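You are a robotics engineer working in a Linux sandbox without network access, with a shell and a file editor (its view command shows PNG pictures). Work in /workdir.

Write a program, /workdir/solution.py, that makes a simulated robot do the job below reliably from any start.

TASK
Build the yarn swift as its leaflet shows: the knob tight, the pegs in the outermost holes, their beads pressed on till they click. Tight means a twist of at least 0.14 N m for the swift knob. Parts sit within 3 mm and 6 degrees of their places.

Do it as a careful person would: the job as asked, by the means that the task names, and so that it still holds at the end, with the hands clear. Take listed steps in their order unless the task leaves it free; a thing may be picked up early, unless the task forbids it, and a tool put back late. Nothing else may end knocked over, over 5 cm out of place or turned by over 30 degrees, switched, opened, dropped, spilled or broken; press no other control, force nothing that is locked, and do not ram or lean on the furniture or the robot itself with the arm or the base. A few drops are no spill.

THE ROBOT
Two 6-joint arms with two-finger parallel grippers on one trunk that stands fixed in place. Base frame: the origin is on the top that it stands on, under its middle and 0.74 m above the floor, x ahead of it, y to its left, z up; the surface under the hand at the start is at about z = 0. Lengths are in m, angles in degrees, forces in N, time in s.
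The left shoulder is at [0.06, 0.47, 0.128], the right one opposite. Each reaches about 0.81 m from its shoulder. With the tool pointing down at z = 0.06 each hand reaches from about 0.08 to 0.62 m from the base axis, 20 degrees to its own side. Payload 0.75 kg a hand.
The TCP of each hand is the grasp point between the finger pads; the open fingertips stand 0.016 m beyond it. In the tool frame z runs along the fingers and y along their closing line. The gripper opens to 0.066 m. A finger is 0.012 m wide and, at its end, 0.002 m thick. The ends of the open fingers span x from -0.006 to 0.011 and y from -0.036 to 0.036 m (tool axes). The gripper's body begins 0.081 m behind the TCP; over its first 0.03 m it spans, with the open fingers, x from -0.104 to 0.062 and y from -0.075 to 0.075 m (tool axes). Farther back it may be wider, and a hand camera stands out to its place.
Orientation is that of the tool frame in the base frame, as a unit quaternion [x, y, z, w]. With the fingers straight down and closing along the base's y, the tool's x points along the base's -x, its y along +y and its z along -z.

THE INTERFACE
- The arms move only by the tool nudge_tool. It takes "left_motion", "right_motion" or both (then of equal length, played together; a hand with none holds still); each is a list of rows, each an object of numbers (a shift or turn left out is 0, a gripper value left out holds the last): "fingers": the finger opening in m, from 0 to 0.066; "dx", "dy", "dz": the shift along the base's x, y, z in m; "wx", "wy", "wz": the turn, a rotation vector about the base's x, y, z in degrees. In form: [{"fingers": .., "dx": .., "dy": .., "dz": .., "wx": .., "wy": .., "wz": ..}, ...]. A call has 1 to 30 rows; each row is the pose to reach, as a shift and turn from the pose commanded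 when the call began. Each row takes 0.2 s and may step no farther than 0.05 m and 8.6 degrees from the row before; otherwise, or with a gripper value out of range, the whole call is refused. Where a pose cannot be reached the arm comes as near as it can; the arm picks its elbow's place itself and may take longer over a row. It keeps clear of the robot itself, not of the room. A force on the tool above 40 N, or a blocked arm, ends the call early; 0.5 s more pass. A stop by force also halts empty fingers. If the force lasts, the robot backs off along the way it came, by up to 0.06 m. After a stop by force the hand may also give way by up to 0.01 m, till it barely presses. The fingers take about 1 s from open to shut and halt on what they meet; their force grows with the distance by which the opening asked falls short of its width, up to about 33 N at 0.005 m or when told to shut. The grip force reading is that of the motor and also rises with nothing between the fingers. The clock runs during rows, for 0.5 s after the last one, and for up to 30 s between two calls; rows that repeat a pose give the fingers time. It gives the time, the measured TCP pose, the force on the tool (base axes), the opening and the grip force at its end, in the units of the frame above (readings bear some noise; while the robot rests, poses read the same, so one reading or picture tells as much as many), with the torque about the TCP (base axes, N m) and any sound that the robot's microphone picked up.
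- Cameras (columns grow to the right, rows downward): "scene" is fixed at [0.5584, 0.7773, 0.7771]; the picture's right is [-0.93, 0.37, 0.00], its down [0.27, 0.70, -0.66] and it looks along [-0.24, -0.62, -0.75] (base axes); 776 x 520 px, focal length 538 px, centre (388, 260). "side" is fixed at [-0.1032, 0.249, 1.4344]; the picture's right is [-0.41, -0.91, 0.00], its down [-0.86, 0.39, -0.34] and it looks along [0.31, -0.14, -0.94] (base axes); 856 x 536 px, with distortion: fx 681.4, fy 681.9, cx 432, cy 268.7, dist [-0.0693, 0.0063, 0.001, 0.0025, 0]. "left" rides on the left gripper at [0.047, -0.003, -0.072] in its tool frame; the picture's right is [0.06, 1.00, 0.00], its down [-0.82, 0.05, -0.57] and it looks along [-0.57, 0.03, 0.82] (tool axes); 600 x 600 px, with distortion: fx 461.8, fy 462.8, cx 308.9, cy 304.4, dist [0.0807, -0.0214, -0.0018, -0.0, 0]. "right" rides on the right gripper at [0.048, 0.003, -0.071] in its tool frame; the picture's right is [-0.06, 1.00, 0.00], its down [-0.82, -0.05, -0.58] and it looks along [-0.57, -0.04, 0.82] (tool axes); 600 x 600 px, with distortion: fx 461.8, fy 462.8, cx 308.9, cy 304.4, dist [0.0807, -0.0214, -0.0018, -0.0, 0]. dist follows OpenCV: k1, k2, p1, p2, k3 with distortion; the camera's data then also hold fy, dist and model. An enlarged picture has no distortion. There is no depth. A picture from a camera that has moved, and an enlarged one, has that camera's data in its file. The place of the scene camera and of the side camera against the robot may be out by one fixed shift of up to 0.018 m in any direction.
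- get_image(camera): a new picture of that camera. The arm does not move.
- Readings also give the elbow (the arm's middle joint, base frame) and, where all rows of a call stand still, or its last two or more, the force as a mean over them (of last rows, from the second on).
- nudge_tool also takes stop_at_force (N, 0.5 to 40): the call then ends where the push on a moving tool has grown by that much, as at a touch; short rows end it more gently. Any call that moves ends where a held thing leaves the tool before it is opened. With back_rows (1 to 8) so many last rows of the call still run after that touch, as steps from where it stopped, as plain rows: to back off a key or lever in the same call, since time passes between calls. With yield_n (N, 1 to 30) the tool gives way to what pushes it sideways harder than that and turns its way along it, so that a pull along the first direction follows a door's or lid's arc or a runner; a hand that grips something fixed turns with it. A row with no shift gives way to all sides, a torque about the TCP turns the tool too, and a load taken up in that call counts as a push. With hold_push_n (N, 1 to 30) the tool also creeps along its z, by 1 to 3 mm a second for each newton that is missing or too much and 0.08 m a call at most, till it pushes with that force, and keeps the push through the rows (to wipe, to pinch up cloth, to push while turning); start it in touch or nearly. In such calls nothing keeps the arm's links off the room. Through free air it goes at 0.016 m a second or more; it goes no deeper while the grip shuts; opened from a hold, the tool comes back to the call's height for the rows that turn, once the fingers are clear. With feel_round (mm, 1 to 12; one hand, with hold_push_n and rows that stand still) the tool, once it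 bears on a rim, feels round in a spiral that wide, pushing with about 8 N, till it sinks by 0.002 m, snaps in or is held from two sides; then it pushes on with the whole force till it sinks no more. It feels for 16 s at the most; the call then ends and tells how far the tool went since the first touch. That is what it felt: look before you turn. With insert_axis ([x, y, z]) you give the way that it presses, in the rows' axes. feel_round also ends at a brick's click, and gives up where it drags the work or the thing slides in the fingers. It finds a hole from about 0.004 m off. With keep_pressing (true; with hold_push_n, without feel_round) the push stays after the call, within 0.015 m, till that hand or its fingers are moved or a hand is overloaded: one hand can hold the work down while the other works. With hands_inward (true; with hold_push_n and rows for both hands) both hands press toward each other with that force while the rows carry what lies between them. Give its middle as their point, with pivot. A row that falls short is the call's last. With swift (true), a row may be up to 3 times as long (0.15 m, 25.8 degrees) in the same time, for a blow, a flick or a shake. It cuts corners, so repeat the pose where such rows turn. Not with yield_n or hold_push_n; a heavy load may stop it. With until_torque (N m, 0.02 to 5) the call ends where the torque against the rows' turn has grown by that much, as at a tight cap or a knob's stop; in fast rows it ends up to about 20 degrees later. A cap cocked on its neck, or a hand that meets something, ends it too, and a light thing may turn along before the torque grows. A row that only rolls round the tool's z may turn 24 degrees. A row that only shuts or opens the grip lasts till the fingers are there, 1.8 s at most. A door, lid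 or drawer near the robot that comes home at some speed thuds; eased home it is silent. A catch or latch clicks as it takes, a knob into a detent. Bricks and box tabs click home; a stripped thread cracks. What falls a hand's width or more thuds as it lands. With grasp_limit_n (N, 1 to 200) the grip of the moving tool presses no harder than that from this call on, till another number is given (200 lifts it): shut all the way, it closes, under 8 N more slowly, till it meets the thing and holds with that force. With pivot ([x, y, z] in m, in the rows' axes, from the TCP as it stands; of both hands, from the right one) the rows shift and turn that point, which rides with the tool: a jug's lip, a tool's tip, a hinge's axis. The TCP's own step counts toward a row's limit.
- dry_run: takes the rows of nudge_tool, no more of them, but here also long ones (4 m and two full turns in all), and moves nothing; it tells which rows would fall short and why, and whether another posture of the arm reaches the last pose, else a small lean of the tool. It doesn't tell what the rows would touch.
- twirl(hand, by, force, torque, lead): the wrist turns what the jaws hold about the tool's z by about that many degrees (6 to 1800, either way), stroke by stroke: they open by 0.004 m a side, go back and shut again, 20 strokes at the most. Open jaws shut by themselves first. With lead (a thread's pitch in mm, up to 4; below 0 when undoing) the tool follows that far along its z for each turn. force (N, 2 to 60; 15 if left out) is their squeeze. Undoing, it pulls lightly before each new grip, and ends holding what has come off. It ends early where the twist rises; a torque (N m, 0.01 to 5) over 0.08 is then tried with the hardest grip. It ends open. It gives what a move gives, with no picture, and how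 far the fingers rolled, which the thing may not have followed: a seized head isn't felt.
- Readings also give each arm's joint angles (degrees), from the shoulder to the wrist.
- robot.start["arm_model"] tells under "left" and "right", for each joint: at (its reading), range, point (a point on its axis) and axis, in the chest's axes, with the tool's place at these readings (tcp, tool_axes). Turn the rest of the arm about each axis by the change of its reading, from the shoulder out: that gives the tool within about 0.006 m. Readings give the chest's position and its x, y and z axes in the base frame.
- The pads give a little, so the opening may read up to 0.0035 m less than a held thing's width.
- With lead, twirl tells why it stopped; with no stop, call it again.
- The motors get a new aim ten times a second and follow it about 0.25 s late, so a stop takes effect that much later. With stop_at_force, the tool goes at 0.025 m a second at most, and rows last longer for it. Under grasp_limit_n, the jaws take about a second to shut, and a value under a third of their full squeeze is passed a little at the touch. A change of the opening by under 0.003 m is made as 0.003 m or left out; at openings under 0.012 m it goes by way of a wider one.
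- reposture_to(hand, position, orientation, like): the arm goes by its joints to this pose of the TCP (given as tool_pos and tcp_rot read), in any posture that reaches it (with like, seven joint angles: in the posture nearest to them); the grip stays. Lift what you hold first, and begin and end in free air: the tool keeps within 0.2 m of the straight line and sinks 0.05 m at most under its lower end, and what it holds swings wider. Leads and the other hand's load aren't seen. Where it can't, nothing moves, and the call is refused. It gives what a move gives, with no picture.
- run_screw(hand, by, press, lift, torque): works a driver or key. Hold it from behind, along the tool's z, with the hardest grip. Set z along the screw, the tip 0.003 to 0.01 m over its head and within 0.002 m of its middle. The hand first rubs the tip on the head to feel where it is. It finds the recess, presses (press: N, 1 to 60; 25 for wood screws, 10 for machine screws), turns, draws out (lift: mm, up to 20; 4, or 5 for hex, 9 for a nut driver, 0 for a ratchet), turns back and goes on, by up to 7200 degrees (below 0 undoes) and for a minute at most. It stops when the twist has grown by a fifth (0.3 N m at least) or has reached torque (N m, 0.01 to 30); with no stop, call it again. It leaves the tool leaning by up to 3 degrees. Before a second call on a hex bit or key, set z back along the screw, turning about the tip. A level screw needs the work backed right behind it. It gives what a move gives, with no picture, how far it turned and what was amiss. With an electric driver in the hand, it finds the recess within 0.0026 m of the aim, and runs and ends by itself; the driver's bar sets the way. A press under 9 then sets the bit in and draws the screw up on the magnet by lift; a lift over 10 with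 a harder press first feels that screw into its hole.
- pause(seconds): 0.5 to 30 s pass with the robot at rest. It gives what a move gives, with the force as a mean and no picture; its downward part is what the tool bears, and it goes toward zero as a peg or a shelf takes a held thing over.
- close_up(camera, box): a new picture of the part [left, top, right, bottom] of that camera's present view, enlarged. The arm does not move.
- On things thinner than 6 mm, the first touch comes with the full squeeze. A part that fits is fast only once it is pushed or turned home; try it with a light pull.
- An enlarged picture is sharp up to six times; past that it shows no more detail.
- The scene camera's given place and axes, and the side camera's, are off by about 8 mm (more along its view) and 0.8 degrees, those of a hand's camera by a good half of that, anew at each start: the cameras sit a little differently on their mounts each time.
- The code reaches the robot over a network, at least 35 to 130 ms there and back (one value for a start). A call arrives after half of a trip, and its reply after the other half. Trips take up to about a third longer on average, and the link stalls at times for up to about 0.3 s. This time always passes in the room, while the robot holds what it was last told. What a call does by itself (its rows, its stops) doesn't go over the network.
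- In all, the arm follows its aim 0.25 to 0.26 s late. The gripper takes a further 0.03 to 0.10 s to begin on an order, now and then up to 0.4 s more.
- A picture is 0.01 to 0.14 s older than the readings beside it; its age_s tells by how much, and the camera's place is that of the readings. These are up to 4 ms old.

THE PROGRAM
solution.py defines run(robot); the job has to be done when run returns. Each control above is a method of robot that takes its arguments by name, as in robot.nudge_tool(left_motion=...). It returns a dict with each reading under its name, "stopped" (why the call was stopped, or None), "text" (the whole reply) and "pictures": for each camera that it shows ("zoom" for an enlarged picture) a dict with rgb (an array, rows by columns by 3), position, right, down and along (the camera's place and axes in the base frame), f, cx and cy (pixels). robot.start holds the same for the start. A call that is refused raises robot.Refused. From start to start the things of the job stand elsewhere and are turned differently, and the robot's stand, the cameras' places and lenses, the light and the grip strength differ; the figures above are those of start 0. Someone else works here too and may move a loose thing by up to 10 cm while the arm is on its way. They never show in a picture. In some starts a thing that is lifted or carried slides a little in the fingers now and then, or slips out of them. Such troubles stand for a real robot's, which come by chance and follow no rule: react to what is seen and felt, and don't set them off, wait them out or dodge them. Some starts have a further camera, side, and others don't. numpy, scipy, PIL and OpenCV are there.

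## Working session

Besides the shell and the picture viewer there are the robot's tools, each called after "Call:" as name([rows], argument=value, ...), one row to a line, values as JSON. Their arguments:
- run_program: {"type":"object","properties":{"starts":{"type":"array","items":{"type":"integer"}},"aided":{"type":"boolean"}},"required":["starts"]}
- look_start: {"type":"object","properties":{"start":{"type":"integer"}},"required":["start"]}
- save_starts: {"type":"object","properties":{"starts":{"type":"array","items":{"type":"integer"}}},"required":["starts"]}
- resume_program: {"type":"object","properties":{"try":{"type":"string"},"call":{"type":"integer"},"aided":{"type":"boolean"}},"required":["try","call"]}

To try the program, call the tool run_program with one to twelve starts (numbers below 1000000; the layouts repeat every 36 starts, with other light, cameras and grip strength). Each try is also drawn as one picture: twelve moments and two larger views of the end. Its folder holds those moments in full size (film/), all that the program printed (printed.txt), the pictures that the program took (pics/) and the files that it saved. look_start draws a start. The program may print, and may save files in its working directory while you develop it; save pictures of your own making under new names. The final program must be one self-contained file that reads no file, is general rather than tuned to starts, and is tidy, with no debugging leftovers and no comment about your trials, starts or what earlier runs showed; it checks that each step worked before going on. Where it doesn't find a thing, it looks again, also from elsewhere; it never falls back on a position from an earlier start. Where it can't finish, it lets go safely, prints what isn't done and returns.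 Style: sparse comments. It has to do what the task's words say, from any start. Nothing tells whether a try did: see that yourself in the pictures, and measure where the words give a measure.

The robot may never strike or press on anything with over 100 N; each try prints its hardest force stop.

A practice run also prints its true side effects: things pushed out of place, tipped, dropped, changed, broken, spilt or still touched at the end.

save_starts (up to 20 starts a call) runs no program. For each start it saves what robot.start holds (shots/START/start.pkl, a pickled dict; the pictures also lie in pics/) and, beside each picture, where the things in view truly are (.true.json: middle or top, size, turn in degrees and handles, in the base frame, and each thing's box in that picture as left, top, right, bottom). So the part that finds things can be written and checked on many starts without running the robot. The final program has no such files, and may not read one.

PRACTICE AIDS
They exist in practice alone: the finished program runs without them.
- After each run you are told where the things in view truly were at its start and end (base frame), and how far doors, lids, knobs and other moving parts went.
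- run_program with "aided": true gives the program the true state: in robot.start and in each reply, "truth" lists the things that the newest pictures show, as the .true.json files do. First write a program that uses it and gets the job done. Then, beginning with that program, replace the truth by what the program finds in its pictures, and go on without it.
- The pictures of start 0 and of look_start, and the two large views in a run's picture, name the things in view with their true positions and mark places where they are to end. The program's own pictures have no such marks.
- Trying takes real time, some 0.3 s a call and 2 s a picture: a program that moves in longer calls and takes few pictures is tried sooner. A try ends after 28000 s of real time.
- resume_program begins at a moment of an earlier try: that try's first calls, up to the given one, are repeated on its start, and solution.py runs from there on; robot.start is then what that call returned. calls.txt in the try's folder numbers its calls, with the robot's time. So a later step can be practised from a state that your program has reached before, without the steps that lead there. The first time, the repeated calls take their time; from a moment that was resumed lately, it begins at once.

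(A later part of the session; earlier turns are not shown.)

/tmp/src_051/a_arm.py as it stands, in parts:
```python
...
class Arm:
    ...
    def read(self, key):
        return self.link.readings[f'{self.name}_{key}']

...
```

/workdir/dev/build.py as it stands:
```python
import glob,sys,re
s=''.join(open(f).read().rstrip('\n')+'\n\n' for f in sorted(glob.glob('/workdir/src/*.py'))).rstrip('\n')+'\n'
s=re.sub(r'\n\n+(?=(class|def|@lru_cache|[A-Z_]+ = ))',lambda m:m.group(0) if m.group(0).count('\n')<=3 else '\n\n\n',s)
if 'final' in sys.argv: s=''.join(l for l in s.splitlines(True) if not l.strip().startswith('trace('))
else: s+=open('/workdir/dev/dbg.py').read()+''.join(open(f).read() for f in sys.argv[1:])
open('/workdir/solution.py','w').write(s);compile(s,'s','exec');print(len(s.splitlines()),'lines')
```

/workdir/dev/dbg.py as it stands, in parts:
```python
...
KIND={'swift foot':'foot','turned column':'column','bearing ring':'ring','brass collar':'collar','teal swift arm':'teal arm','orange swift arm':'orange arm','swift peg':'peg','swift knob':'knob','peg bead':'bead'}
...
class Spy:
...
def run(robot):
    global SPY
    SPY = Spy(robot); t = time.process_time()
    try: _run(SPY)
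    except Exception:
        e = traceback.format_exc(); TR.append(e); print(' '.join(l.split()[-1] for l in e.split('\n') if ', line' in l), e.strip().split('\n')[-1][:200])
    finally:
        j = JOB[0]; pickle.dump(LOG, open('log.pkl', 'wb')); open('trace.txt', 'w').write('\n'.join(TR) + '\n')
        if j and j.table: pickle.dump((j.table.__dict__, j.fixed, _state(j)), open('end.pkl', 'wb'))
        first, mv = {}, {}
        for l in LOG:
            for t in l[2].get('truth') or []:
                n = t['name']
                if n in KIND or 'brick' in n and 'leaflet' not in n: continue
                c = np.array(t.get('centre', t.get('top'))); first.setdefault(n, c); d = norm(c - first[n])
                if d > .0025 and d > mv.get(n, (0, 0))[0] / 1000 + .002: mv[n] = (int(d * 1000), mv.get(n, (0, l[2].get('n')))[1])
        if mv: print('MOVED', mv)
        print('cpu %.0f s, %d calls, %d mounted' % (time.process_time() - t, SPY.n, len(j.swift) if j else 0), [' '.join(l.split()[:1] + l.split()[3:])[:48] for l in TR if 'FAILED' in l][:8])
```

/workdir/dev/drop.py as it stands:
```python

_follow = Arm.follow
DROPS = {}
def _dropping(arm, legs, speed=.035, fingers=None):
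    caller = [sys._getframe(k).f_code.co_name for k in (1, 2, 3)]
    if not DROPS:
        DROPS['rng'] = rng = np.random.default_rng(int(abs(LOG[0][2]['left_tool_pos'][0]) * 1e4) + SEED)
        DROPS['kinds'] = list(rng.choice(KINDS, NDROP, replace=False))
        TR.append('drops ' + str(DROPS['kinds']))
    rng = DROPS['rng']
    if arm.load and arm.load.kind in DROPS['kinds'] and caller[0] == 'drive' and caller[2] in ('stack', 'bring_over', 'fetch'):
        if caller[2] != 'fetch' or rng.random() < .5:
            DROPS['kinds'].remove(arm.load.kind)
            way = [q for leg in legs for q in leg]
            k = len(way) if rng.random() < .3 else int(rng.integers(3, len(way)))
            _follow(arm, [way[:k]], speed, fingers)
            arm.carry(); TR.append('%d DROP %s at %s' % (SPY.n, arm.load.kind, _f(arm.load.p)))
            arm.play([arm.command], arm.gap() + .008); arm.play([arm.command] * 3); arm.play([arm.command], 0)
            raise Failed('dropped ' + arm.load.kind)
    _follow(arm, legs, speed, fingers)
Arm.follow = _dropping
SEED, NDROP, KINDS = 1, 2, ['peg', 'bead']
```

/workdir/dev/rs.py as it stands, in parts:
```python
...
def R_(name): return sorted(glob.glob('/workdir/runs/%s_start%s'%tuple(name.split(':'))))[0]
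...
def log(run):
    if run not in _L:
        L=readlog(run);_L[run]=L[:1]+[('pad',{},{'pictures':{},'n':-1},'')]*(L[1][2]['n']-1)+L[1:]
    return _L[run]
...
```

Call:
run_program(starts=[38,48,68,84,86,87,109,119], aided=true)

```text
start 38: the program crashed; ended at 968 s after 688 calls; force stops 0; side effects: none; picture: runs/051_start38/film.png
truly, at the start (base frame, m): swift foot middle [0.196, 0.143, 0.059], turned 146.0 degrees; turned column middle [0.212, -0.288, 0.025], turned -173.0 degrees; bearing ring middle [0.353, 0.167, 0.005], turned -117.0 degrees; brass collar middle [0.189, -0.199, 0.005], turned -156.0 degrees; teal swift arm middle [0.454, 0.426, 0.008], turned -177.0 degrees; orange swift arm middle [0.357, 0.307, 0.008], turned -2.0 degrees; swift peg middle [0.323, -0.108, 0.054], turned -65.0 degrees; swift peg middle [0.344, -0.154, 0.054], turned -65.0 degrees; swift peg middle [0.365, -0.199, 0.054], turned -65.0 degrees; swift peg middle [0.386, -0.245, 0.054], turned -65.0 degrees; swift knob middle [0.075, -0.093, 0.01], turned 126.0 degrees; peg bead middle [0.351, 0.055, 0.012], turned 57.0 degrees; peg bead middle [0.096, -0.201, 0.012], turned 55.0 degrees; peg bead middle [0.484, -0.29, 0.012], turned -5.0 degrees; peg bead middle [0.235, -0.012, 0.012], turned -15.0 degrees; white two-by-two brick middle [0.366, 0.555, 0.012], turned 87.0 degrees
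truly, at the end (base frame, m): swift foot middle [0.219, 0.045, 0.059], turned 116.0 degrees; turned column middle [0.219, 0.046, 0.047], turned -167.0 degrees; bearing ring middle [0.219, 0.046, 0.077], turned -155.0 degrees; brass collar middle [0.219, 0.046, 0.102], turned 51.0 degrees; teal swift arm middle [0.219, 0.046, 0.089], turned 0.0 degrees; orange swift arm middle [0.219, 0.046, 0.089], turned 90.0 degrees; swift peg middle [0.22, 0.196, 0.131], turned 43.0 degrees; swift peg middle [0.069, 0.047, 0.131], turned 139.0 degrees; swift peg middle [0.218, -0.104, 0.131], turned -135.0 degrees; swift peg middle [0.369, 0.044, 0.131], turned 19.0 degrees; swift knob middle [0.219, 0.045, 0.117], turned -86.0 degrees; peg bead middle [0.069, 0.047, 0.179], turned 171.0 degrees; peg bead middle [0.22, 0.196, 0.179], turned -162.0 degrees; peg bead middle [0.218, -0.104, 0.179], turned 35.0 degrees; peg bead middle [0.369, 0.044, 0.179], turned 74.0 degrees; black two-by-two sloped brick middle [0.298, 0.591, 0.012], turned 89.0 degrees
Traceback (most recent call last):
  File "solution.py", line 2491, in run
    print('cpu %.0f s, %d calls, %d mounted' % (time.process_time() - t, SPY.n, len(j.swift) if j else 0), [' '.join(l.split()[:1] + l.split()[3:])[:48] for l in TR if 'FAILED' in l][:8])
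                                                ~~~~~~~~~~~~~~~~~~~~^~~
TypeError: unsupported operand type(s) for -: 'float' and 'dict'

start 48: the program crashed; ended at 973 s after 682 calls; force stops 0; side effects: none; picture: runs/051_start48/film.png
truly, at the start (base frame, m): swift foot middle [0.325, 0.065, 0.059], turned -101.0 degrees; turned column middle [0.19, 0.205, 0.025], turned -30.0 degrees; bearing ring middle [0.224, -0.051, 0.005], turned 171.0 degrees; brass collar middle [0.276, -0.197, 0.005], turned 73.0 degrees; teal swift arm middle [0.498, 0.274, 0.008], turned -19.0 degrees; orange swift arm middle [0.354, 0.44, 0.008], turned -8.0 degrees; swift peg middle [0.373, -0.103, 0.054], turned -72.0 degrees; swift peg middle [0.389, -0.15, 0.054], turned -72.0 degrees; swift peg middle [0.404, -0.198, 0.054], turned -72.0 degrees; swift peg middle [0.42, -0.245, 0.054], turned -72.0 degrees; swift knob middle [0.217, -0.3, 0.01], turned 36.0 degrees; peg bead middle [0.168, 0.083, 0.012], turned 119.0 degrees; peg bead middle [0.46, 0.142, 0.012], turned -174.0 degrees; peg bead middle [0.276, -0.262, 0.012], turned 86.0 degrees; peg bead middle [0.105, -0.267, 0.012], turned 25.0 degrees; peg holder middle [0.397, -0.174, 0.01], turned -72.0 degrees
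truly, at the end (base frame, m): swift foot middle [0.244, -0.001, 0.059], turned -111.0 degrees; turned column middle [0.244, -0.001, 0.047], turned -41.0 degrees; bearing ring middle [0.244, 0.0, 0.077], turned 122.0 degrees; brass collar middle [0.244, 0.0, 0.102], turned 157.0 degrees; teal swift arm middle [0.245, -0.001, 0.089], turned -91.0 degrees; orange swift arm middle [0.245, 0.0, 0.089], turned -1.0 degrees; swift peg middle [0.395, -0.002, 0.131], turned -51.0 degrees; swift peg middle [0.247, 0.149, 0.131], turned 55.0 degrees; swift peg middle [0.095, 0.001, 0.131], turned 136.0 degrees; swift peg middle [0.243, -0.151, 0.131], turned -56.0 degrees; swift knob middle [0.244, -0.001, 0.117], turned -155.0 degrees; peg bead middle [0.247, 0.149, 0.179], turned 109.0 degrees; peg bead middle [0.395, -0.002, 0.179], turned 13.0 degrees; peg bead middle [0.095, 0.001, 0.179], turned -39.0 degrees; peg bead middle [0.243, -0.151, 0.179], turned 5.0 degrees; yellow round brick middle [0.216, 0.603, 0.012], turned -86.0 degrees
Traceback (most recent call last):
  File "solution.py", line 2491, in run
    print('cpu %.0f s, %d calls, %d mounted' % (time.process_time() - t, SPY.n, len(j.swift) if j else 0), [' '.join(l.split()[:1] + l.split()[3:])[:48] for l in TR if 'FAILED' in l][:8])
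                                                ~~~~~~~~~~~~~~~~~~~~^~~
TypeError: unsupported operand type(s) for -: 'float' and 'dict'

start 68: the program crashed; ended at 990 s after 664 calls; force stops 0; side effects: none; picture: runs/051_start68/film.png
truly, at the start (base frame, m): swift foot middle [0.322, 0.075, 0.059], turned 147.0 degrees; turned column middle [0.122, 0.094, 0.025], turned -128.0 degrees; bearing ring middle [0.165, -0.082, 0.005], turned -143.0 degrees; brass collar middle [0.184, 0.152, 0.005], turned -93.0 degrees; teal swift arm middle [0.428, 0.253, 0.008], turned 11.0 degrees; orange swift arm middle [0.412, 0.364, 0.008], turned 12.0 degrees; swift peg middle [0.365, -0.073, 0.054], turned -81.0 degrees; swift peg middle [0.373, -0.123, 0.054], turned -81.0 degrees; swift peg middle [0.381, -0.172, 0.054], turned -81.0 degrees; swift peg middle [0.389, -0.221, 0.054], turned -81.0 degrees; swift knob middle [0.019, -0.106, 0.01], turned -56.0 degrees; peg bead middle [0.241, -0.153, 0.012], turned 81.0 degrees; peg bead middle [0.407, -0.322, 0.012], turned -106.0 degrees; peg bead middle [0.208, -0.222, 0.012], turned -137.0 degrees; peg bead middle [0.107, -0.242, 0.012], turned 128.0 degrees; peg holder middle [0.377, -0.147, 0.01], turned -81.0 degrees
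truly, at the end (base frame, m): swift foot middle [0.237, 0.008, 0.059], turned 135.0 degrees; turned column middle [0.238, 0.008, 0.047], turned -139.0 degrees; bearing ring middle [0.238, 0.008, 0.077], turned 86.0 degrees; brass collar middle [0.237, 0.008, 0.102], turned 33.0 degrees; teal swift arm middle [0.238, 0.008, 0.089], turned -1.0 degrees; orange swift arm middle [0.238, 0.008, 0.089], turned 89.0 degrees; swift peg middle [0.241, 0.158, 0.131], turned 44.0 degrees; swift peg middle [0.088, 0.011, 0.13], turned 135.0 degrees; swift peg middle [0.235, -0.142, 0.13], turned -136.0 degrees; swift peg middle [0.388, 0.005, 0.131], turned 4.0 degrees; swift knob middle [0.237, 0.008, 0.117], turned -96.0 degrees; peg bead middle [0.241, 0.158, 0.179], turned -91.0 degrees; peg bead middle [0.235, -0.142, 0.179], turned -54.0 degrees; peg bead middle [0.388, 0.005, 0.179], turned -25.0 degrees; peg bead middle [0.088, 0.011, 0.179], turned 18.0 degrees; white two-by-two brick middle [0.366, 0.555, 0.012], turned 87.0 degrees
MOVED {'peg holder': (5, 386)}
Traceback (most recent call last):
  File "solution.py", line 2491, in run
    print('cpu %.0f s, %d calls, %d mounted' % (time.process_time() - t, SPY.n, len(j.swift) if j else 0), [' '.join(l.split()[:1] + l.split()[3:])[:48] for l in TR if 'FAILED' in l][:8])
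                                                ~~~~~~~~~~~~~~~~~~~~^~~
TypeError: unsupported operand type(s) for -: 'float' and 'dict'

start 84: the program crashed; ended at 984 s after 686 calls; force stops 0; side effects: none; picture: runs/051_start84/film.png
truly, at the start (base frame, m): swift foot middle [0.325, 0.065, 0.059], turned -101.0 degrees; turned column middle [0.19, 0.205, 0.025], turned -30.0 degrees; bearing ring middle [0.224, -0.051, 0.005], turned 171.0 degrees; brass collar middle [0.276, -0.197, 0.005], turned 73.0 degrees; teal swift arm middle [0.498, 0.274, 0.008], turned -19.0 degrees; orange swift arm middle [0.354, 0.44, 0.008], turned -8.0 degrees; swift peg middle [0.373, -0.103, 0.054], turned -72.0 degrees; swift peg middle [0.389, -0.15, 0.054], turned -72.0 degrees; swift peg middle [0.404, -0.198, 0.054], turned -72.0 degrees; swift peg middle [0.42, -0.245, 0.054], turned -72.0 degrees; swift knob middle [0.217, -0.3, 0.01], turned 36.0 degrees; peg bead middle [0.168, 0.083, 0.012], turned 119.0 degrees; peg bead middle [0.46, 0.142, 0.012], turned -174.0 degrees; peg bead middle [0.276, -0.262, 0.012], turned 86.0 degrees; peg bead middle [0.105, -0.267, 0.012], turned 25.0 degrees; peg holder middle [0.397, -0.174, 0.01], turned -72.0 degrees
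truly, at the end (base frame, m): swift foot middle [0.246, 0.004, 0.059], turned -100.0 degrees; turned column middle [0.246, 0.004, 0.047], turned -41.0 degrees; bearing ring middle [0.246, 0.004, 0.077], turned 117.0 degrees; brass collar middle [0.246, 0.004, 0.102], turned 168.0 degrees; teal swift arm middle [0.247, 0.004, 0.089], turned -91.0 degrees; orange swift arm middle [0.247, 0.004, 0.089], turned -2.0 degrees; swift peg middle [0.397, -0.001, 0.131], turned -57.0 degrees; swift peg middle [0.251, 0.154, 0.131], turned 49.0 degrees; swift peg middle [0.097, 0.01, 0.131], turned 145.0 degrees; swift peg middle [0.243, -0.146, 0.131], turned -75.0 degrees; swift knob middle [0.246, 0.004, 0.117], turned -155.0 degrees; peg bead middle [0.251, 0.154, 0.179], turned 89.0 degrees; peg bead middle [0.397, -0.001, 0.179], turned 6.0 degrees; peg bead middle [0.097, 0.01, 0.179], turned -11.0 degrees; peg bead middle [0.243, -0.146, 0.179], turned 5.0 degrees; yellow round brick middle [0.216, 0.603, 0.012], turned -86.0 degrees
Traceback (most recent call last):
  File "solution.py", line 2491, in run
    print('cpu %.0f s, %d calls, %d mounted' % (time.process_time() - t, SPY.n, len(j.swift) if j else 0), [' '.join(l.split()[:1] + l.split()[3:])[:48] for l in TR if 'FAILED' in l][:8])
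                                                ~~~~~~~~~~~~~~~~~~~~^~~
TypeError: unsupported operand type(s) for -: 'float' and 'dict'

start 86: the program crashed; ended at 1077 s after 750 calls; force stops 0; side effects: none; picture: runs/051_start86/film.png
truly, at the start (base frame, m): swift foot middle [0.379, 0.124, 0.059], turned 76.0 degrees; turned column middle [0.194, 0.056, 0.025], turned 0.0 degrees; bearing ring middle [0.282, -0.275, 0.005], turned 92.0 degrees; brass collar middle [0.464, -0.173, 0.005], turned 130.0 degrees; teal swift arm middle [0.299, 0.279, 0.008], turned -7.0 degrees; orange swift arm middle [0.509, 0.37, 0.008], turned 171.0 degrees; swift peg middle [0.388, -0.033, 0.054], turned -98.0 degrees; swift peg middle [0.381, -0.083, 0.054], turned -98.0 degrees; swift peg middle [0.374, -0.132, 0.054], turned -98.0 degrees; swift peg middle [0.367, -0.182, 0.054], turned -98.0 degrees; swift knob middle [0.464, -0.09, 0.01], turned -11.0 degrees; peg bead middle [0.461, -0.299, 0.012], turned 96.0 degrees; peg bead middle [0.255, 0.035, 0.012], turned 58.0 degrees; peg bead middle [0.273, -0.209, 0.012], turned 119.0 degrees; peg bead middle [0.28, -0.34, 0.012], turned 137.0 degrees; peg holder middle [0.378, -0.107, 0.01], turned -98.0 degrees
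truly, at the end (base frame, m): swift foot middle [0.212, 0.032, 0.059], turned 88.0 degrees; turned column middle [0.211, 0.032, 0.047], turned -51.0 degrees; bearing ring middle [0.211, 0.032, 0.077], turned -10.0 degrees; brass collar middle [0.211, 0.032, 0.102], turned -70.0 degrees; teal swift arm middle [0.211, 0.032, 0.089], turned 90.0 degrees; orange swift arm middle [0.211, 0.032, 0.089], turned 180.0 degrees; swift peg middle [0.212, 0.182, 0.131], turned 45.0 degrees; swift peg middle [0.061, 0.033, 0.13], turned 134.0 degrees; swift peg middle [0.21, -0.118, 0.131], turned -129.0 degrees; swift peg middle [0.361, 0.031, 0.131], turned -24.0 degrees; swift knob middle [0.212, 0.032, 0.117], turned 58.0 degrees; peg bead middle [0.061, 0.033, 0.179], turned 61.0 degrees; peg bead middle [0.361, 0.031, 0.179], turned 115.0 degrees; peg bead middle [0.212, 0.182, 0.179], turned -81.0 degrees; peg bead middle [0.21, -0.118, 0.179], turned 161.0 degrees; yellow round brick middle [0.216, 0.603, 0.012], turned -86.0 degrees
MOVED {'stand pillar': (65, 30)}
Traceback (most recent call last):
  File "solution.py", line 2491, in run
    print('cpu %.0f s, %d calls, %d mounted' % (time.process_time() - t, SPY.n, len(j.swift) if j else 0), [' '.join(l.split()[:1] + l.split()[3:])[:48] for l in TR if 'FAILED' in l][:8])
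                                                ~~~~~~~~~~~~~~~~~~~~^~~
TypeError: unsupported operand type(s) for -: 'float' and 'dict'

start 87: the program crashed; ended at 998 s after 705 calls; force stops 0; side effects: none; picture: runs/051_start87/film.png
truly, at the start (base frame, m): swift foot middle [0.156, 0.046, 0.059], turned 115.0 degrees; turned column middle [0.376, -0.057, 0.025], turned 2.0 degrees; bearing ring middle [0.075, -0.338, 0.005], turned -78.0 degrees; brass collar middle [0.217, -0.204, 0.005], turned 1.0 degrees; teal swift arm middle [0.1, 0.212, 0.008], turned -1.0 degrees; orange swift arm middle [0.366, 0.409, 0.008], turned 174.0 degrees; swift peg middle [0.31, -0.075, 0.054], turned -90.0 degrees; swift peg middle [0.31, -0.125, 0.054], turned -90.0 degrees; swift peg middle [0.31, -0.175, 0.054], turned -90.0 degrees; swift peg middle [0.31, -0.225, 0.054], turned -90.0 degrees; swift knob middle [0.285, -0.379, 0.01], turned 123.0 degrees; peg bead middle [0.376, 0.017, 0.012], turned -145.0 degrees; peg bead middle [0.2, -0.094, 0.012], turned 155.0 degrees; peg bead middle [0.24, -0.152, 0.012], turned -54.0 degrees; peg bead middle [0.142, -0.208, 0.012], turned -110.0 degrees; white two-by-two brick middle [0.316, 0.555, 0.012], turned 87.0 degrees
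truly, at the end (base frame, m): swift foot middle [0.221, 0.033, 0.059], turned 114.0 degrees; turned column middle [0.222, 0.033, 0.047], turned -116.0 degrees; bearing ring middle [0.221, 0.034, 0.077], turned -100.0 degrees; brass collar middle [0.221, 0.033, 0.102], turned -159.0 degrees; teal swift arm middle [0.222, 0.034, 0.089], turned -180.0 degrees; orange swift arm middle [0.222, 0.034, 0.089], turned -90.0 degrees; swift peg middle [0.221, 0.184, 0.131], turned 75.0 degrees; swift peg middle [0.072, 0.033, 0.131], turned 103.0 degrees; swift peg middle [0.222, -0.116, 0.131], turned -135.0 degrees; swift peg middle [0.372, 0.034, 0.13], turned -1.0 degrees; swift knob middle [0.221, 0.033, 0.117], turned -48.0 degrees; peg bead middle [0.072, 0.033, 0.179], turned -23.0 degrees; peg bead middle [0.372, 0.034, 0.179], turned -116.0 degrees; peg bead middle [0.222, -0.116, 0.179], turned 2.0 degrees; peg bead middle [0.221, 0.184, 0.179], turned 33.0 degrees; white two-by-two brick middle [0.316, 0.555, 0.012], turned 87.0 degrees
MOVED {'peg holder': (3, 420)}
Traceback (most recent call last):
  File "solution.py", line 2491, in run
    print('cpu %.0f s, %d calls, %d mounted' % (time.process_time() - t, SPY.n, len(j.swift) if j else 0), [' '.join(l.split()[:1] + l.split()[3:])[:48] for l in TR if 'FAILED' in l][:8])
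                                                ~~~~~~~~~~~~~~~~~~~~^~~
TypeError: unsupported operand type(s) for -: 'float' and 'dict'

start 109: the program crashed; ended at 951 s after 655 calls; force stops 0; side effects: none; picture: runs/051_start109/film.png
truly, at the start (base frame, m): swift foot middle [0.252, 0.006, 0.059], turned 89.0 degrees; turned column middle [0.406, -0.078, 0.025], turned -20.0 degrees; bearing ring middle [0.288, -0.284, 0.005], turned 8.0 degrees; brass collar middle [0.253, -0.229, 0.005], turned 179.0 degrees; teal swift arm middle [0.296, 0.134, 0.008], turned 180.0 degrees; orange swift arm middle [0.153, 0.296, 0.008], turned -20.0 degrees; swift peg middle [0.412, -0.211, 0.054], turned -90.0 degrees; swift peg middle [0.412, -0.261, 0.054], turned -90.0 degrees; swift peg middle [0.412, -0.311, 0.054], turned -90.0 degrees; swift peg middle [0.412, -0.361, 0.054], turned -90.0 degrees; swift knob middle [0.257, -0.133, 0.01], turned -53.0 degrees; peg bead middle [0.267, -0.345, 0.012], turned -6.0 degrees; peg bead middle [0.58, -0.272, 0.012], turned -42.0 degrees; peg bead middle [0.148, -0.345, 0.012], turned 131.0 degrees; peg bead middle [0.314, -0.221, 0.012], turned -97.0 degrees; white two-by-two brick middle [0.416, 0.455, 0.012], turned 87.0 degrees
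truly, at the end (base frame, m): swift foot middle [0.253, 0.003, 0.059], turned 85.0 degrees; turned column middle [0.253, 0.003, 0.047], turned -1.0 degrees; bearing ring middle [0.253, 0.003, 0.077], turned -123.0 degrees; brass collar middle [0.253, 0.003, 0.102], turned 9.0 degrees; teal swift arm middle [0.253, 0.002, 0.089], turned -90.0 degrees; orange swift arm middle [0.253, 0.003, 0.089], turned 0.0 degrees; swift peg middle [0.252, 0.153, 0.131], turned 47.0 degrees; swift peg middle [0.103, 0.002, 0.131], turned 135.0 degrees; swift peg middle [0.254, -0.147, 0.131], turned -134.0 degrees; swift peg middle [0.403, 0.003, 0.131], turned 19.0 degrees; swift knob middle [0.253, 0.003, 0.117], turned 79.0 degrees; peg bead middle [0.252, 0.153, 0.179], turned -164.0 degrees; peg bead middle [0.254, -0.147, 0.179], turned 28.0 degrees; peg bead middle [0.103, 0.002, 0.179], turned 35.0 degrees; peg bead middle [0.403, 0.003, 0.179], turned -39.0 degrees; yellow round brick middle [0.216, 0.503, 0.012], turned -86.0 degrees
MOVED {'peg holder': (3, 408)}
Traceback (most recent call last):
  File "solution.py", line 2491, in run
    print('cpu %.0f s, %d calls, %d mounted' % (time.process_time() - t, SPY.n, len(j.swift) if j else 0), [' '.join(l.split()[:1] + l.split()[3:])[:48] for l in TR if 'FAILED' in l][:8])
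                                                ~~~~~~~~~~~~~~~~~~~~^~~
TypeError: unsupported operand type(s) for -: 'float' and 'dict'

start 119: the program crashed; ended at 1104 s after 742 calls; force stops 0; side effects: none; picture: runs/051_start119/film.png
truly, at the start (base frame, m): swift foot middle [0.323, 0.058, 0.059], turned -10.0 degrees; turned column middle [0.137, 0.141, 0.025], turned 68.0 degrees; bearing ring middle [0.163, -0.161, 0.005], turned 78.0 degrees; brass collar middle [0.194, -0.015, 0.005], turned -41.0 degrees; teal swift arm middle [0.157, 0.282, 0.008], turned 173.0 degrees; orange swift arm middle [0.543, 0.336, 0.008], turned 2.0 degrees; swift peg middle [0.436, -0.1, 0.054], turned -94.0 degrees; swift peg middle [0.432, -0.15, 0.054], turned -94.0 degrees; swift peg middle [0.428, -0.2, 0.054], turned -94.0 degrees; swift peg middle [0.424, -0.25, 0.054], turned -94.0 degrees; swift knob middle [0.047, -0.199, 0.01], turned -36.0 degrees; peg bead middle [0.328, -0.143, 0.012], turned -12.0 degrees; peg bead middle [0.34, 0.17, 0.012], turned -67.0 degrees; peg bead middle [0.212, 0.124, 0.012], turned -52.0 degrees; peg bead middle [0.324, -0.312, 0.012], turned -19.0 degrees; peg holder middle [0.43, -0.175, 0.01], turned -94.0 degrees
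truly, at the end (base frame, m): swift foot middle [0.281, 0.002, 0.059], turned -15.0 degrees; turned column middle [0.281, 0.002, 0.047], turned 53.0 degrees; bearing ring middle [0.281, 0.002, 0.077], turned 42.0 degrees; brass collar middle [0.281, 0.002, 0.102], turned 56.0 degrees; teal swift arm middle [0.281, 0.002, 0.089], turned 0.0 degrees; orange swift arm middle [0.281, 0.002, 0.089], turned 90.0 degrees; swift peg middle [0.282, 0.152, 0.131], turned 45.0 degrees; swift peg middle [0.131, 0.002, 0.131], turned 136.0 degrees; swift peg middle [0.281, -0.148, 0.131], turned 140.0 degrees; swift peg middle [0.431, 0.002, 0.131], turned 7.0 degrees; swift knob middle [0.281, 0.002, 0.117], turned 87.0 degrees; peg bead middle [0.431, 0.002, 0.179], turned 163.0 degrees; peg bead middle [0.131, 0.002, 0.179], turned 40.0 degrees; peg bead middle [0.282, 0.152, 0.179], turned -77.0 degrees; peg bead middle [0.281, -0.148, 0.179], turned 5.0 degrees; yellow round brick middle [0.216, 0.603, 0.012], turned -86.0 degrees
MOVED {'peg holder': (2, 440)}
Traceback (most recent call last):
  File "solution.py", line 2491, in run
    print('cpu %.0f s, %d calls, %d mounted' % (time.process_time() - t, SPY.n, len(j.swift) if j else 0), [' '.join(l.split()[:1] + l.split()[3:])[:48] for l in TR if 'FAILED' in l][:8])
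                                                ~~~~~~~~~~~~~~~~~~~~^~~
TypeError: unsupported operand type(s) for -: 'float' and 'dict'
```

```bash
cd /workdir; python3 - <<'E'
s=open('dev/dbg.py').read()
s=s.replace("SPY = Spy(robot); t = time.process_time()","SPY = Spy(robot); t0 = time.process_time()").replace("(time.process_time() - t, SPY.n","(time.process_time() - t0, SPY.n")
s=s.replace("if n in KIND or 'brick' in n and","if n in KIND or 'pillar' in n or 'brick' in n and")
open('dev/dbg.py','w').write(s)
E
python3 dev/build.py; grep -H FAILED runs/051*/trace.txt | cut -c1-200; cd dev; python3 - <<'E'
from rs import *
L=log(R_('051:86'))
print({(t['name'],tuple(t.get('centre',t.get('top')))) for l in L for t in l[2].get('truth') or [] if 'pillar' in t['name']})
E
for r in 049_start82 049_start85; do grep -n -B14 -A12 "knob is not tight" ../runs/$r/trace.txt | cut -c1-220; done
```

```text
2491 lines
runs/051_start119/trace.txt:62 106s FAILED the right arm was stopped: stopped in row 5 (right hand): the held thing left the tool; the commanded pose is now the measured one tb=
runs/051_start48/trace.txt:185 264s FAILED the orange arm is not in its place tb=
runs/051_start48/trace.txt:202 294s FAILED the orange arm is caught on the spindle tb=
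runs/051_start68/trace.txt:207 305s FAILED the collar is not in its place tb=
runs/051_start86/trace.txt:588 844s FAILED the bead would not go on tb=
{('stand pillar', (0.3, -0.765, 0.028)), ('stand pillar', (0.235, -0.765, 0.028))}
129-302 450s track foot [251.4,15.5,0.0] err[-0.6,-0.5,0.0] tilt0/0.0 yaw-51.7 tilt1.1 (-52,0) met=0.86 drift=[-0.5,-0.1,0.0]
130-302 450s knob knob [251.4,15.5,109.7] err[-0.6,-0.5,0.7] tilt0/0.0 r g49.9 F[-1.2,-1.8,-1.4] met=0.40
131-309 464s stroke knob [251.4,15.5,109.7] r g32.3 F[-5.5,-13.9,-6.0] T0.13 q6 161.4 [250.1,15.0,125.1] stopped=None
132-312 469s track foot [251.5,15.6,0.0] err[-0.5,-0.4,0.0] tilt0/0.0 yaw-51.9 tilt0.8 (-52,0) met=0.90 drift=[-0.4,-0.0,0.0]
133-312 469s knob knob [251.5,15.6,108.8] err[-0.5,-0.4,0.8] tilt0/0.0 r g50.3 F[-0.5,-0.2,-3.1] met=0.33
134-319 ['roll', 'screw', 'attempt', 'work']  stopped in row 18 (right hand): the torque grew by the amount asked; the commanded pose is now the m
135-319 481s stroke knob [251.5,15.6,108.8] r g31.6 F[-1.5,0.3,0.9] T-0.30 q6 79.3 [245.7,14.6,123.7] stopped=stopped in row 18 (right hand): the torque grew by the amoun
136-320 482s tight knob [251.5,15.6,108.8] r g31.6 F[-3.1,-7.6,0.0] T0.30 q6 79.6 [245.5,14.6,123.7]
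137-321 483s tight knob [251.5,15.6,108.8] r g31.3 F[-1.3,-3.5,0.0] T0.28 q6 81.9 [244.9,14.9,123.7]
138-322 484s tight knob [251.5,15.6,108.8] r g30.9 F[-7.0,-12.3,0.0] T0.20 q6 83.8 [244.6,15.4,123.6]
139-323 485s tight knob [251.5,15.6,108.8] r g30.4 F[4.6,12.5,6.1] T0.20 q6 86.1 [244.2,16.0,123.7]
140-324 486s tight knob [251.5,15.6,108.8] r g30.3 F[-7.0,-14.1,-0.7] T0.27 q6 88.0 [243.7,16.4,123.7]
141-325 488s tight knob [251.5,15.6,108.8] r g30.1 F[-3.3,-7.2,-0.3] T0.30 q6 89.9 [243.0,16.9,123.8]
142-329 491s track foot [250.6,15.2,0.0] err[-1.4,-0.8,0.0] tilt0/0.0 yaw-52.7 tilt0.9 (-52,0) met=0.73 drift=[0.7,0.0,-0.0]
143:329 491s FAILED the knob is not tight tb=
144-340 506s track foot [251.3,14.9,0.0] err[-0.7,-1.1,0.0] tilt0/0.0 yaw-52.6 tilt0.8 (-52,0) met=0.82 drift=[0.1,0.2,-0.0]
145-342 513s track foot [250.8,14.6,0.0] err[-1.2,-1.4,0.0] tilt0/0.0 yaw-52.6 tilt0.5 (-52,0) met=0.79 drift=[-0.1,1.2,-0.0]
146-342 513s knob knob [250.8,14.6,106.8] err[-1.2,-1.4,-0.2] tilt0/0.0 l g49.6 F[1.5,-1.7,3.7] met=0.40
147-346 ['roll', 'screw', 'attempt', 'work']  stopped in row 3 (left hand): the torque grew by the amount asked; the commanded pose is now the mea
148-346 517s stroke knob [250.8,14.6,106.8] l g31.6 F[2.0,-3.3,0.3] T-0.29 q6 -143.7 [250.6,13.0,125.1] stopped=stopped in row 3 (left hand): the torque grew by the amount 
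149-347 518s tight knob [250.8,14.6,106.8] l g31.5 F[-0.1,-2.0,-0.8] T0.48 q6 -143.4 [250.6,13.0,125.1]
150-351 522s track foot [250.6,14.6,0.0] err[-1.4,-1.4,0.0] tilt0/0.0 yaw-52.8 tilt1.2 (-52,0) met=0.81 drift=[-0.0,1.0,0.0]
151-351 522s seated knob [250.5,14.4,108.0] err[-1.5,-1.6,1.0] tilt0/0.0 met=0.45 d=[-0.1,-0.3,1.0]
152-354 529s confirm peg [462.9,24.5,9.0] err[-1.1,-2.5,-0.5] tilt0/0.0 score=0.67 both=[0.1,-0.1]
153-357 533s over peg [462.9,24.5,9.0] l g35.5 F[-1.2,1.3,0.0] cost2.0 pitch10 miss=[0.3,0.7,-0.8]
154-359 534s load peg [461.9,24.9,9.7] err[-1.2,-2.3,0.2] tilt0/0.3 l g12.6 F[-1.7,0.0,-0.3] off[7.4,0.1,42.6] met=0.70 moved=[0.5,-0.9,-0.8]
155-362 541s load peg [247.5,438.4,259.1] err[0.8,-1.2,-0.0] tilt9/9.6 l g12.6 F[4.6,-2.8,4.8] off[8.1,-0.6,41.8] met=0.81 moved=[0.6,0.6,0.3]
114-252 383s track foot [274.7,-1.5,0.0] err[5.7,2.5,0.0] tilt0/0.0 yaw-26.0 tilt0.7 (-26,0) met=0.83 drift=[-0.3,-0.6,0.0]
115-252 383s knob knob [274.7,-1.5,109.3] err[5.7,2.5,0.3] tilt0/0.0 r g49.9 F[-1.1,-3.0,-3.9] met=0.40
116-257 394s stroke knob [274.7,-1.5,109.3] r g32.3 F[-3.9,-10.8,0.2] T0.21 q6 161.4 [275.2,-1.9,127.1] stopped=None
117-260 398s track foot [274.8,-1.5,0.0] err[5.8,2.5,0.0] tilt0/0.0 yaw-26.1 tilt0.6 (-26,0) met=0.84 drift=[-0.5,-0.6,0.0]
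118-260 398s knob knob [274.8,-1.5,108.2] err[5.8,2.5,0.2] tilt0/0.0 r g50.4 F[0.3,3.5,1.3] met=0.39
119-267 ['roll', 'screw', 'attempt', 'work']  stopped in row 19 (right hand): the torque grew by the amount asked; the commanded pose is now the m
120-267 410s stroke knob [274.8,-1.5,108.2] r g32.6 F[1.7,4.5,3.0] T-0.37 q6 88.4 [275.5,-1.8,126.0] stopped=stopped in row 19 (right hand): the torque grew by the amoun
121-268 411s tight knob [274.8,-1.5,108.2] r g32.6 F[3.9,6.7,2.4] T0.33 q6 88.6 [275.5,-1.8,126.0]
122-269 412s tight knob [274.8,-1.5,108.2] r g32.6 F[2.3,1.7,1.4] T0.34 q6 90.7 [275.5,-1.8,126.0]
123-270 414s tight knob [274.8,-1.5,108.2] r g32.5 F[0.7,0.5,0.0] T0.34 q6 92.9 [275.6,-1.9,126.0]
124-271 415s tight knob [274.8,-1.5,108.2] r g32.3 F[1.3,1.6,1.6] T0.25 q6 95.0 [275.6,-1.9,125.9]
125-272 416s tight knob [274.8,-1.5,108.2] r g31.8 F[0.9,4.2,1.5] T0.12 q6 97.1 [275.5,-1.7,125.9]
126-273 417s tight knob [274.8,-1.5,108.2] r g31.8 F[1.0,3.5,2.2] T0.12 q6 99.1 [275.0,-1.5,125.9]
127-277 420s track foot [274.3,-1.8,0.0] err[5.3,2.2,0.0] tilt0/0.0 yaw-26.1 tilt0.5 (-26,0) met=0.86 drift=[0.6,-0.5,0.0]
128:277 420s FAILED the knob is not tight tb=
129-286 430s track foot [274.8,-1.6,0.0] err[5.8,2.4,0.0] tilt0/0.0 yaw-26.2 tilt0.3 (-26,0) met=0.92 drift=[-0.2,0.2,0.0]
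130-288 437s track foot [274.8,-1.3,0.0] err[5.8,2.7,0.0] tilt0/0.0 yaw-26.2 tilt0.6 (-26,0) met=0.88 drift=[-0.4,-0.5,0.0]
131-288 437s knob knob [274.8,-1.3,106.8] err[5.8,2.7,-0.2] tilt0/0.0 r g49.8 F[3.7,11.1,2.4] met=0.48
132-291 ['roll', 'screw', 'attempt', 'work']  stopped in row 3 (right hand): the torque grew by the amount asked; the commanded pose is now the me
133-291 441s stroke knob [274.8,-1.3,106.8] r g31.7 F[-0.2,-2.2,-2.6] T-0.20 q6 -137.7 [276.3,-1.0,125.0] stopped=stopped in row 3 (right hand): the torque grew by the amount
134-292 442s tight knob [274.8,-1.3,106.8] r g31.7 F[1.5,2.0,-0.1] T0.52 q6 -137.6 [276.3,-1.0,125.0]
135-296 446s track foot [274.9,-1.5,0.0] err[5.9,3.5,0.0] tilt0/0.0 yaw-26.7 tilt0.7 (-26,0) met=0.88 drift=[-0.6,-0.4,0.0]
136-296 446s seated knob [275.0,-1.5,107.0] err[6.0,3.5,0.0] tilt0/0.0 met=0.47 d=[0.0,0.0,0.0]
137-299 453s confirm peg [421.6,-187.6,9.0] err[4.6,1.4,-0.5] tilt0/0.0 score=0.65 both=[-0.1,-0.1]
138-301 456s over peg [421.6,-187.6,9.0] r g35.5 F[-1.1,0.2,3.1] cost0.6 pitch0 miss=[0.5,0.6,0.8]
139-303 457s load peg [421.3,-187.6,9.4] err[5.2,1.4,-0.1] tilt0/0.1 r g12.5 F[-5.7,-5.0,0.2] off[0.7,-0.6,42.7] met=0.71 moved=[0.3,0.3,-0.4]
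140-306 462s load peg [254.5,-438.2,259.1] err[2.5,2.0,1.6] tilt1/1.3 r g12.5 F[3.8,2.2,4.6] off[0.9,-0.3,42.3] met=0.72 moved=[0.3,-0.6,-0.3]
```

```bash
cd /workdir; python3 dev/build.py dev/drop.py 2>&1 || python3 dev/build.py drop.py; tail -3 solution.py
```

```text
2513 lines
    _follow(arm, legs, speed, fingers)
Arm.follow = _dropping
SEED, NDROP, KINDS = 1, 2, ['peg', 'bead']
```

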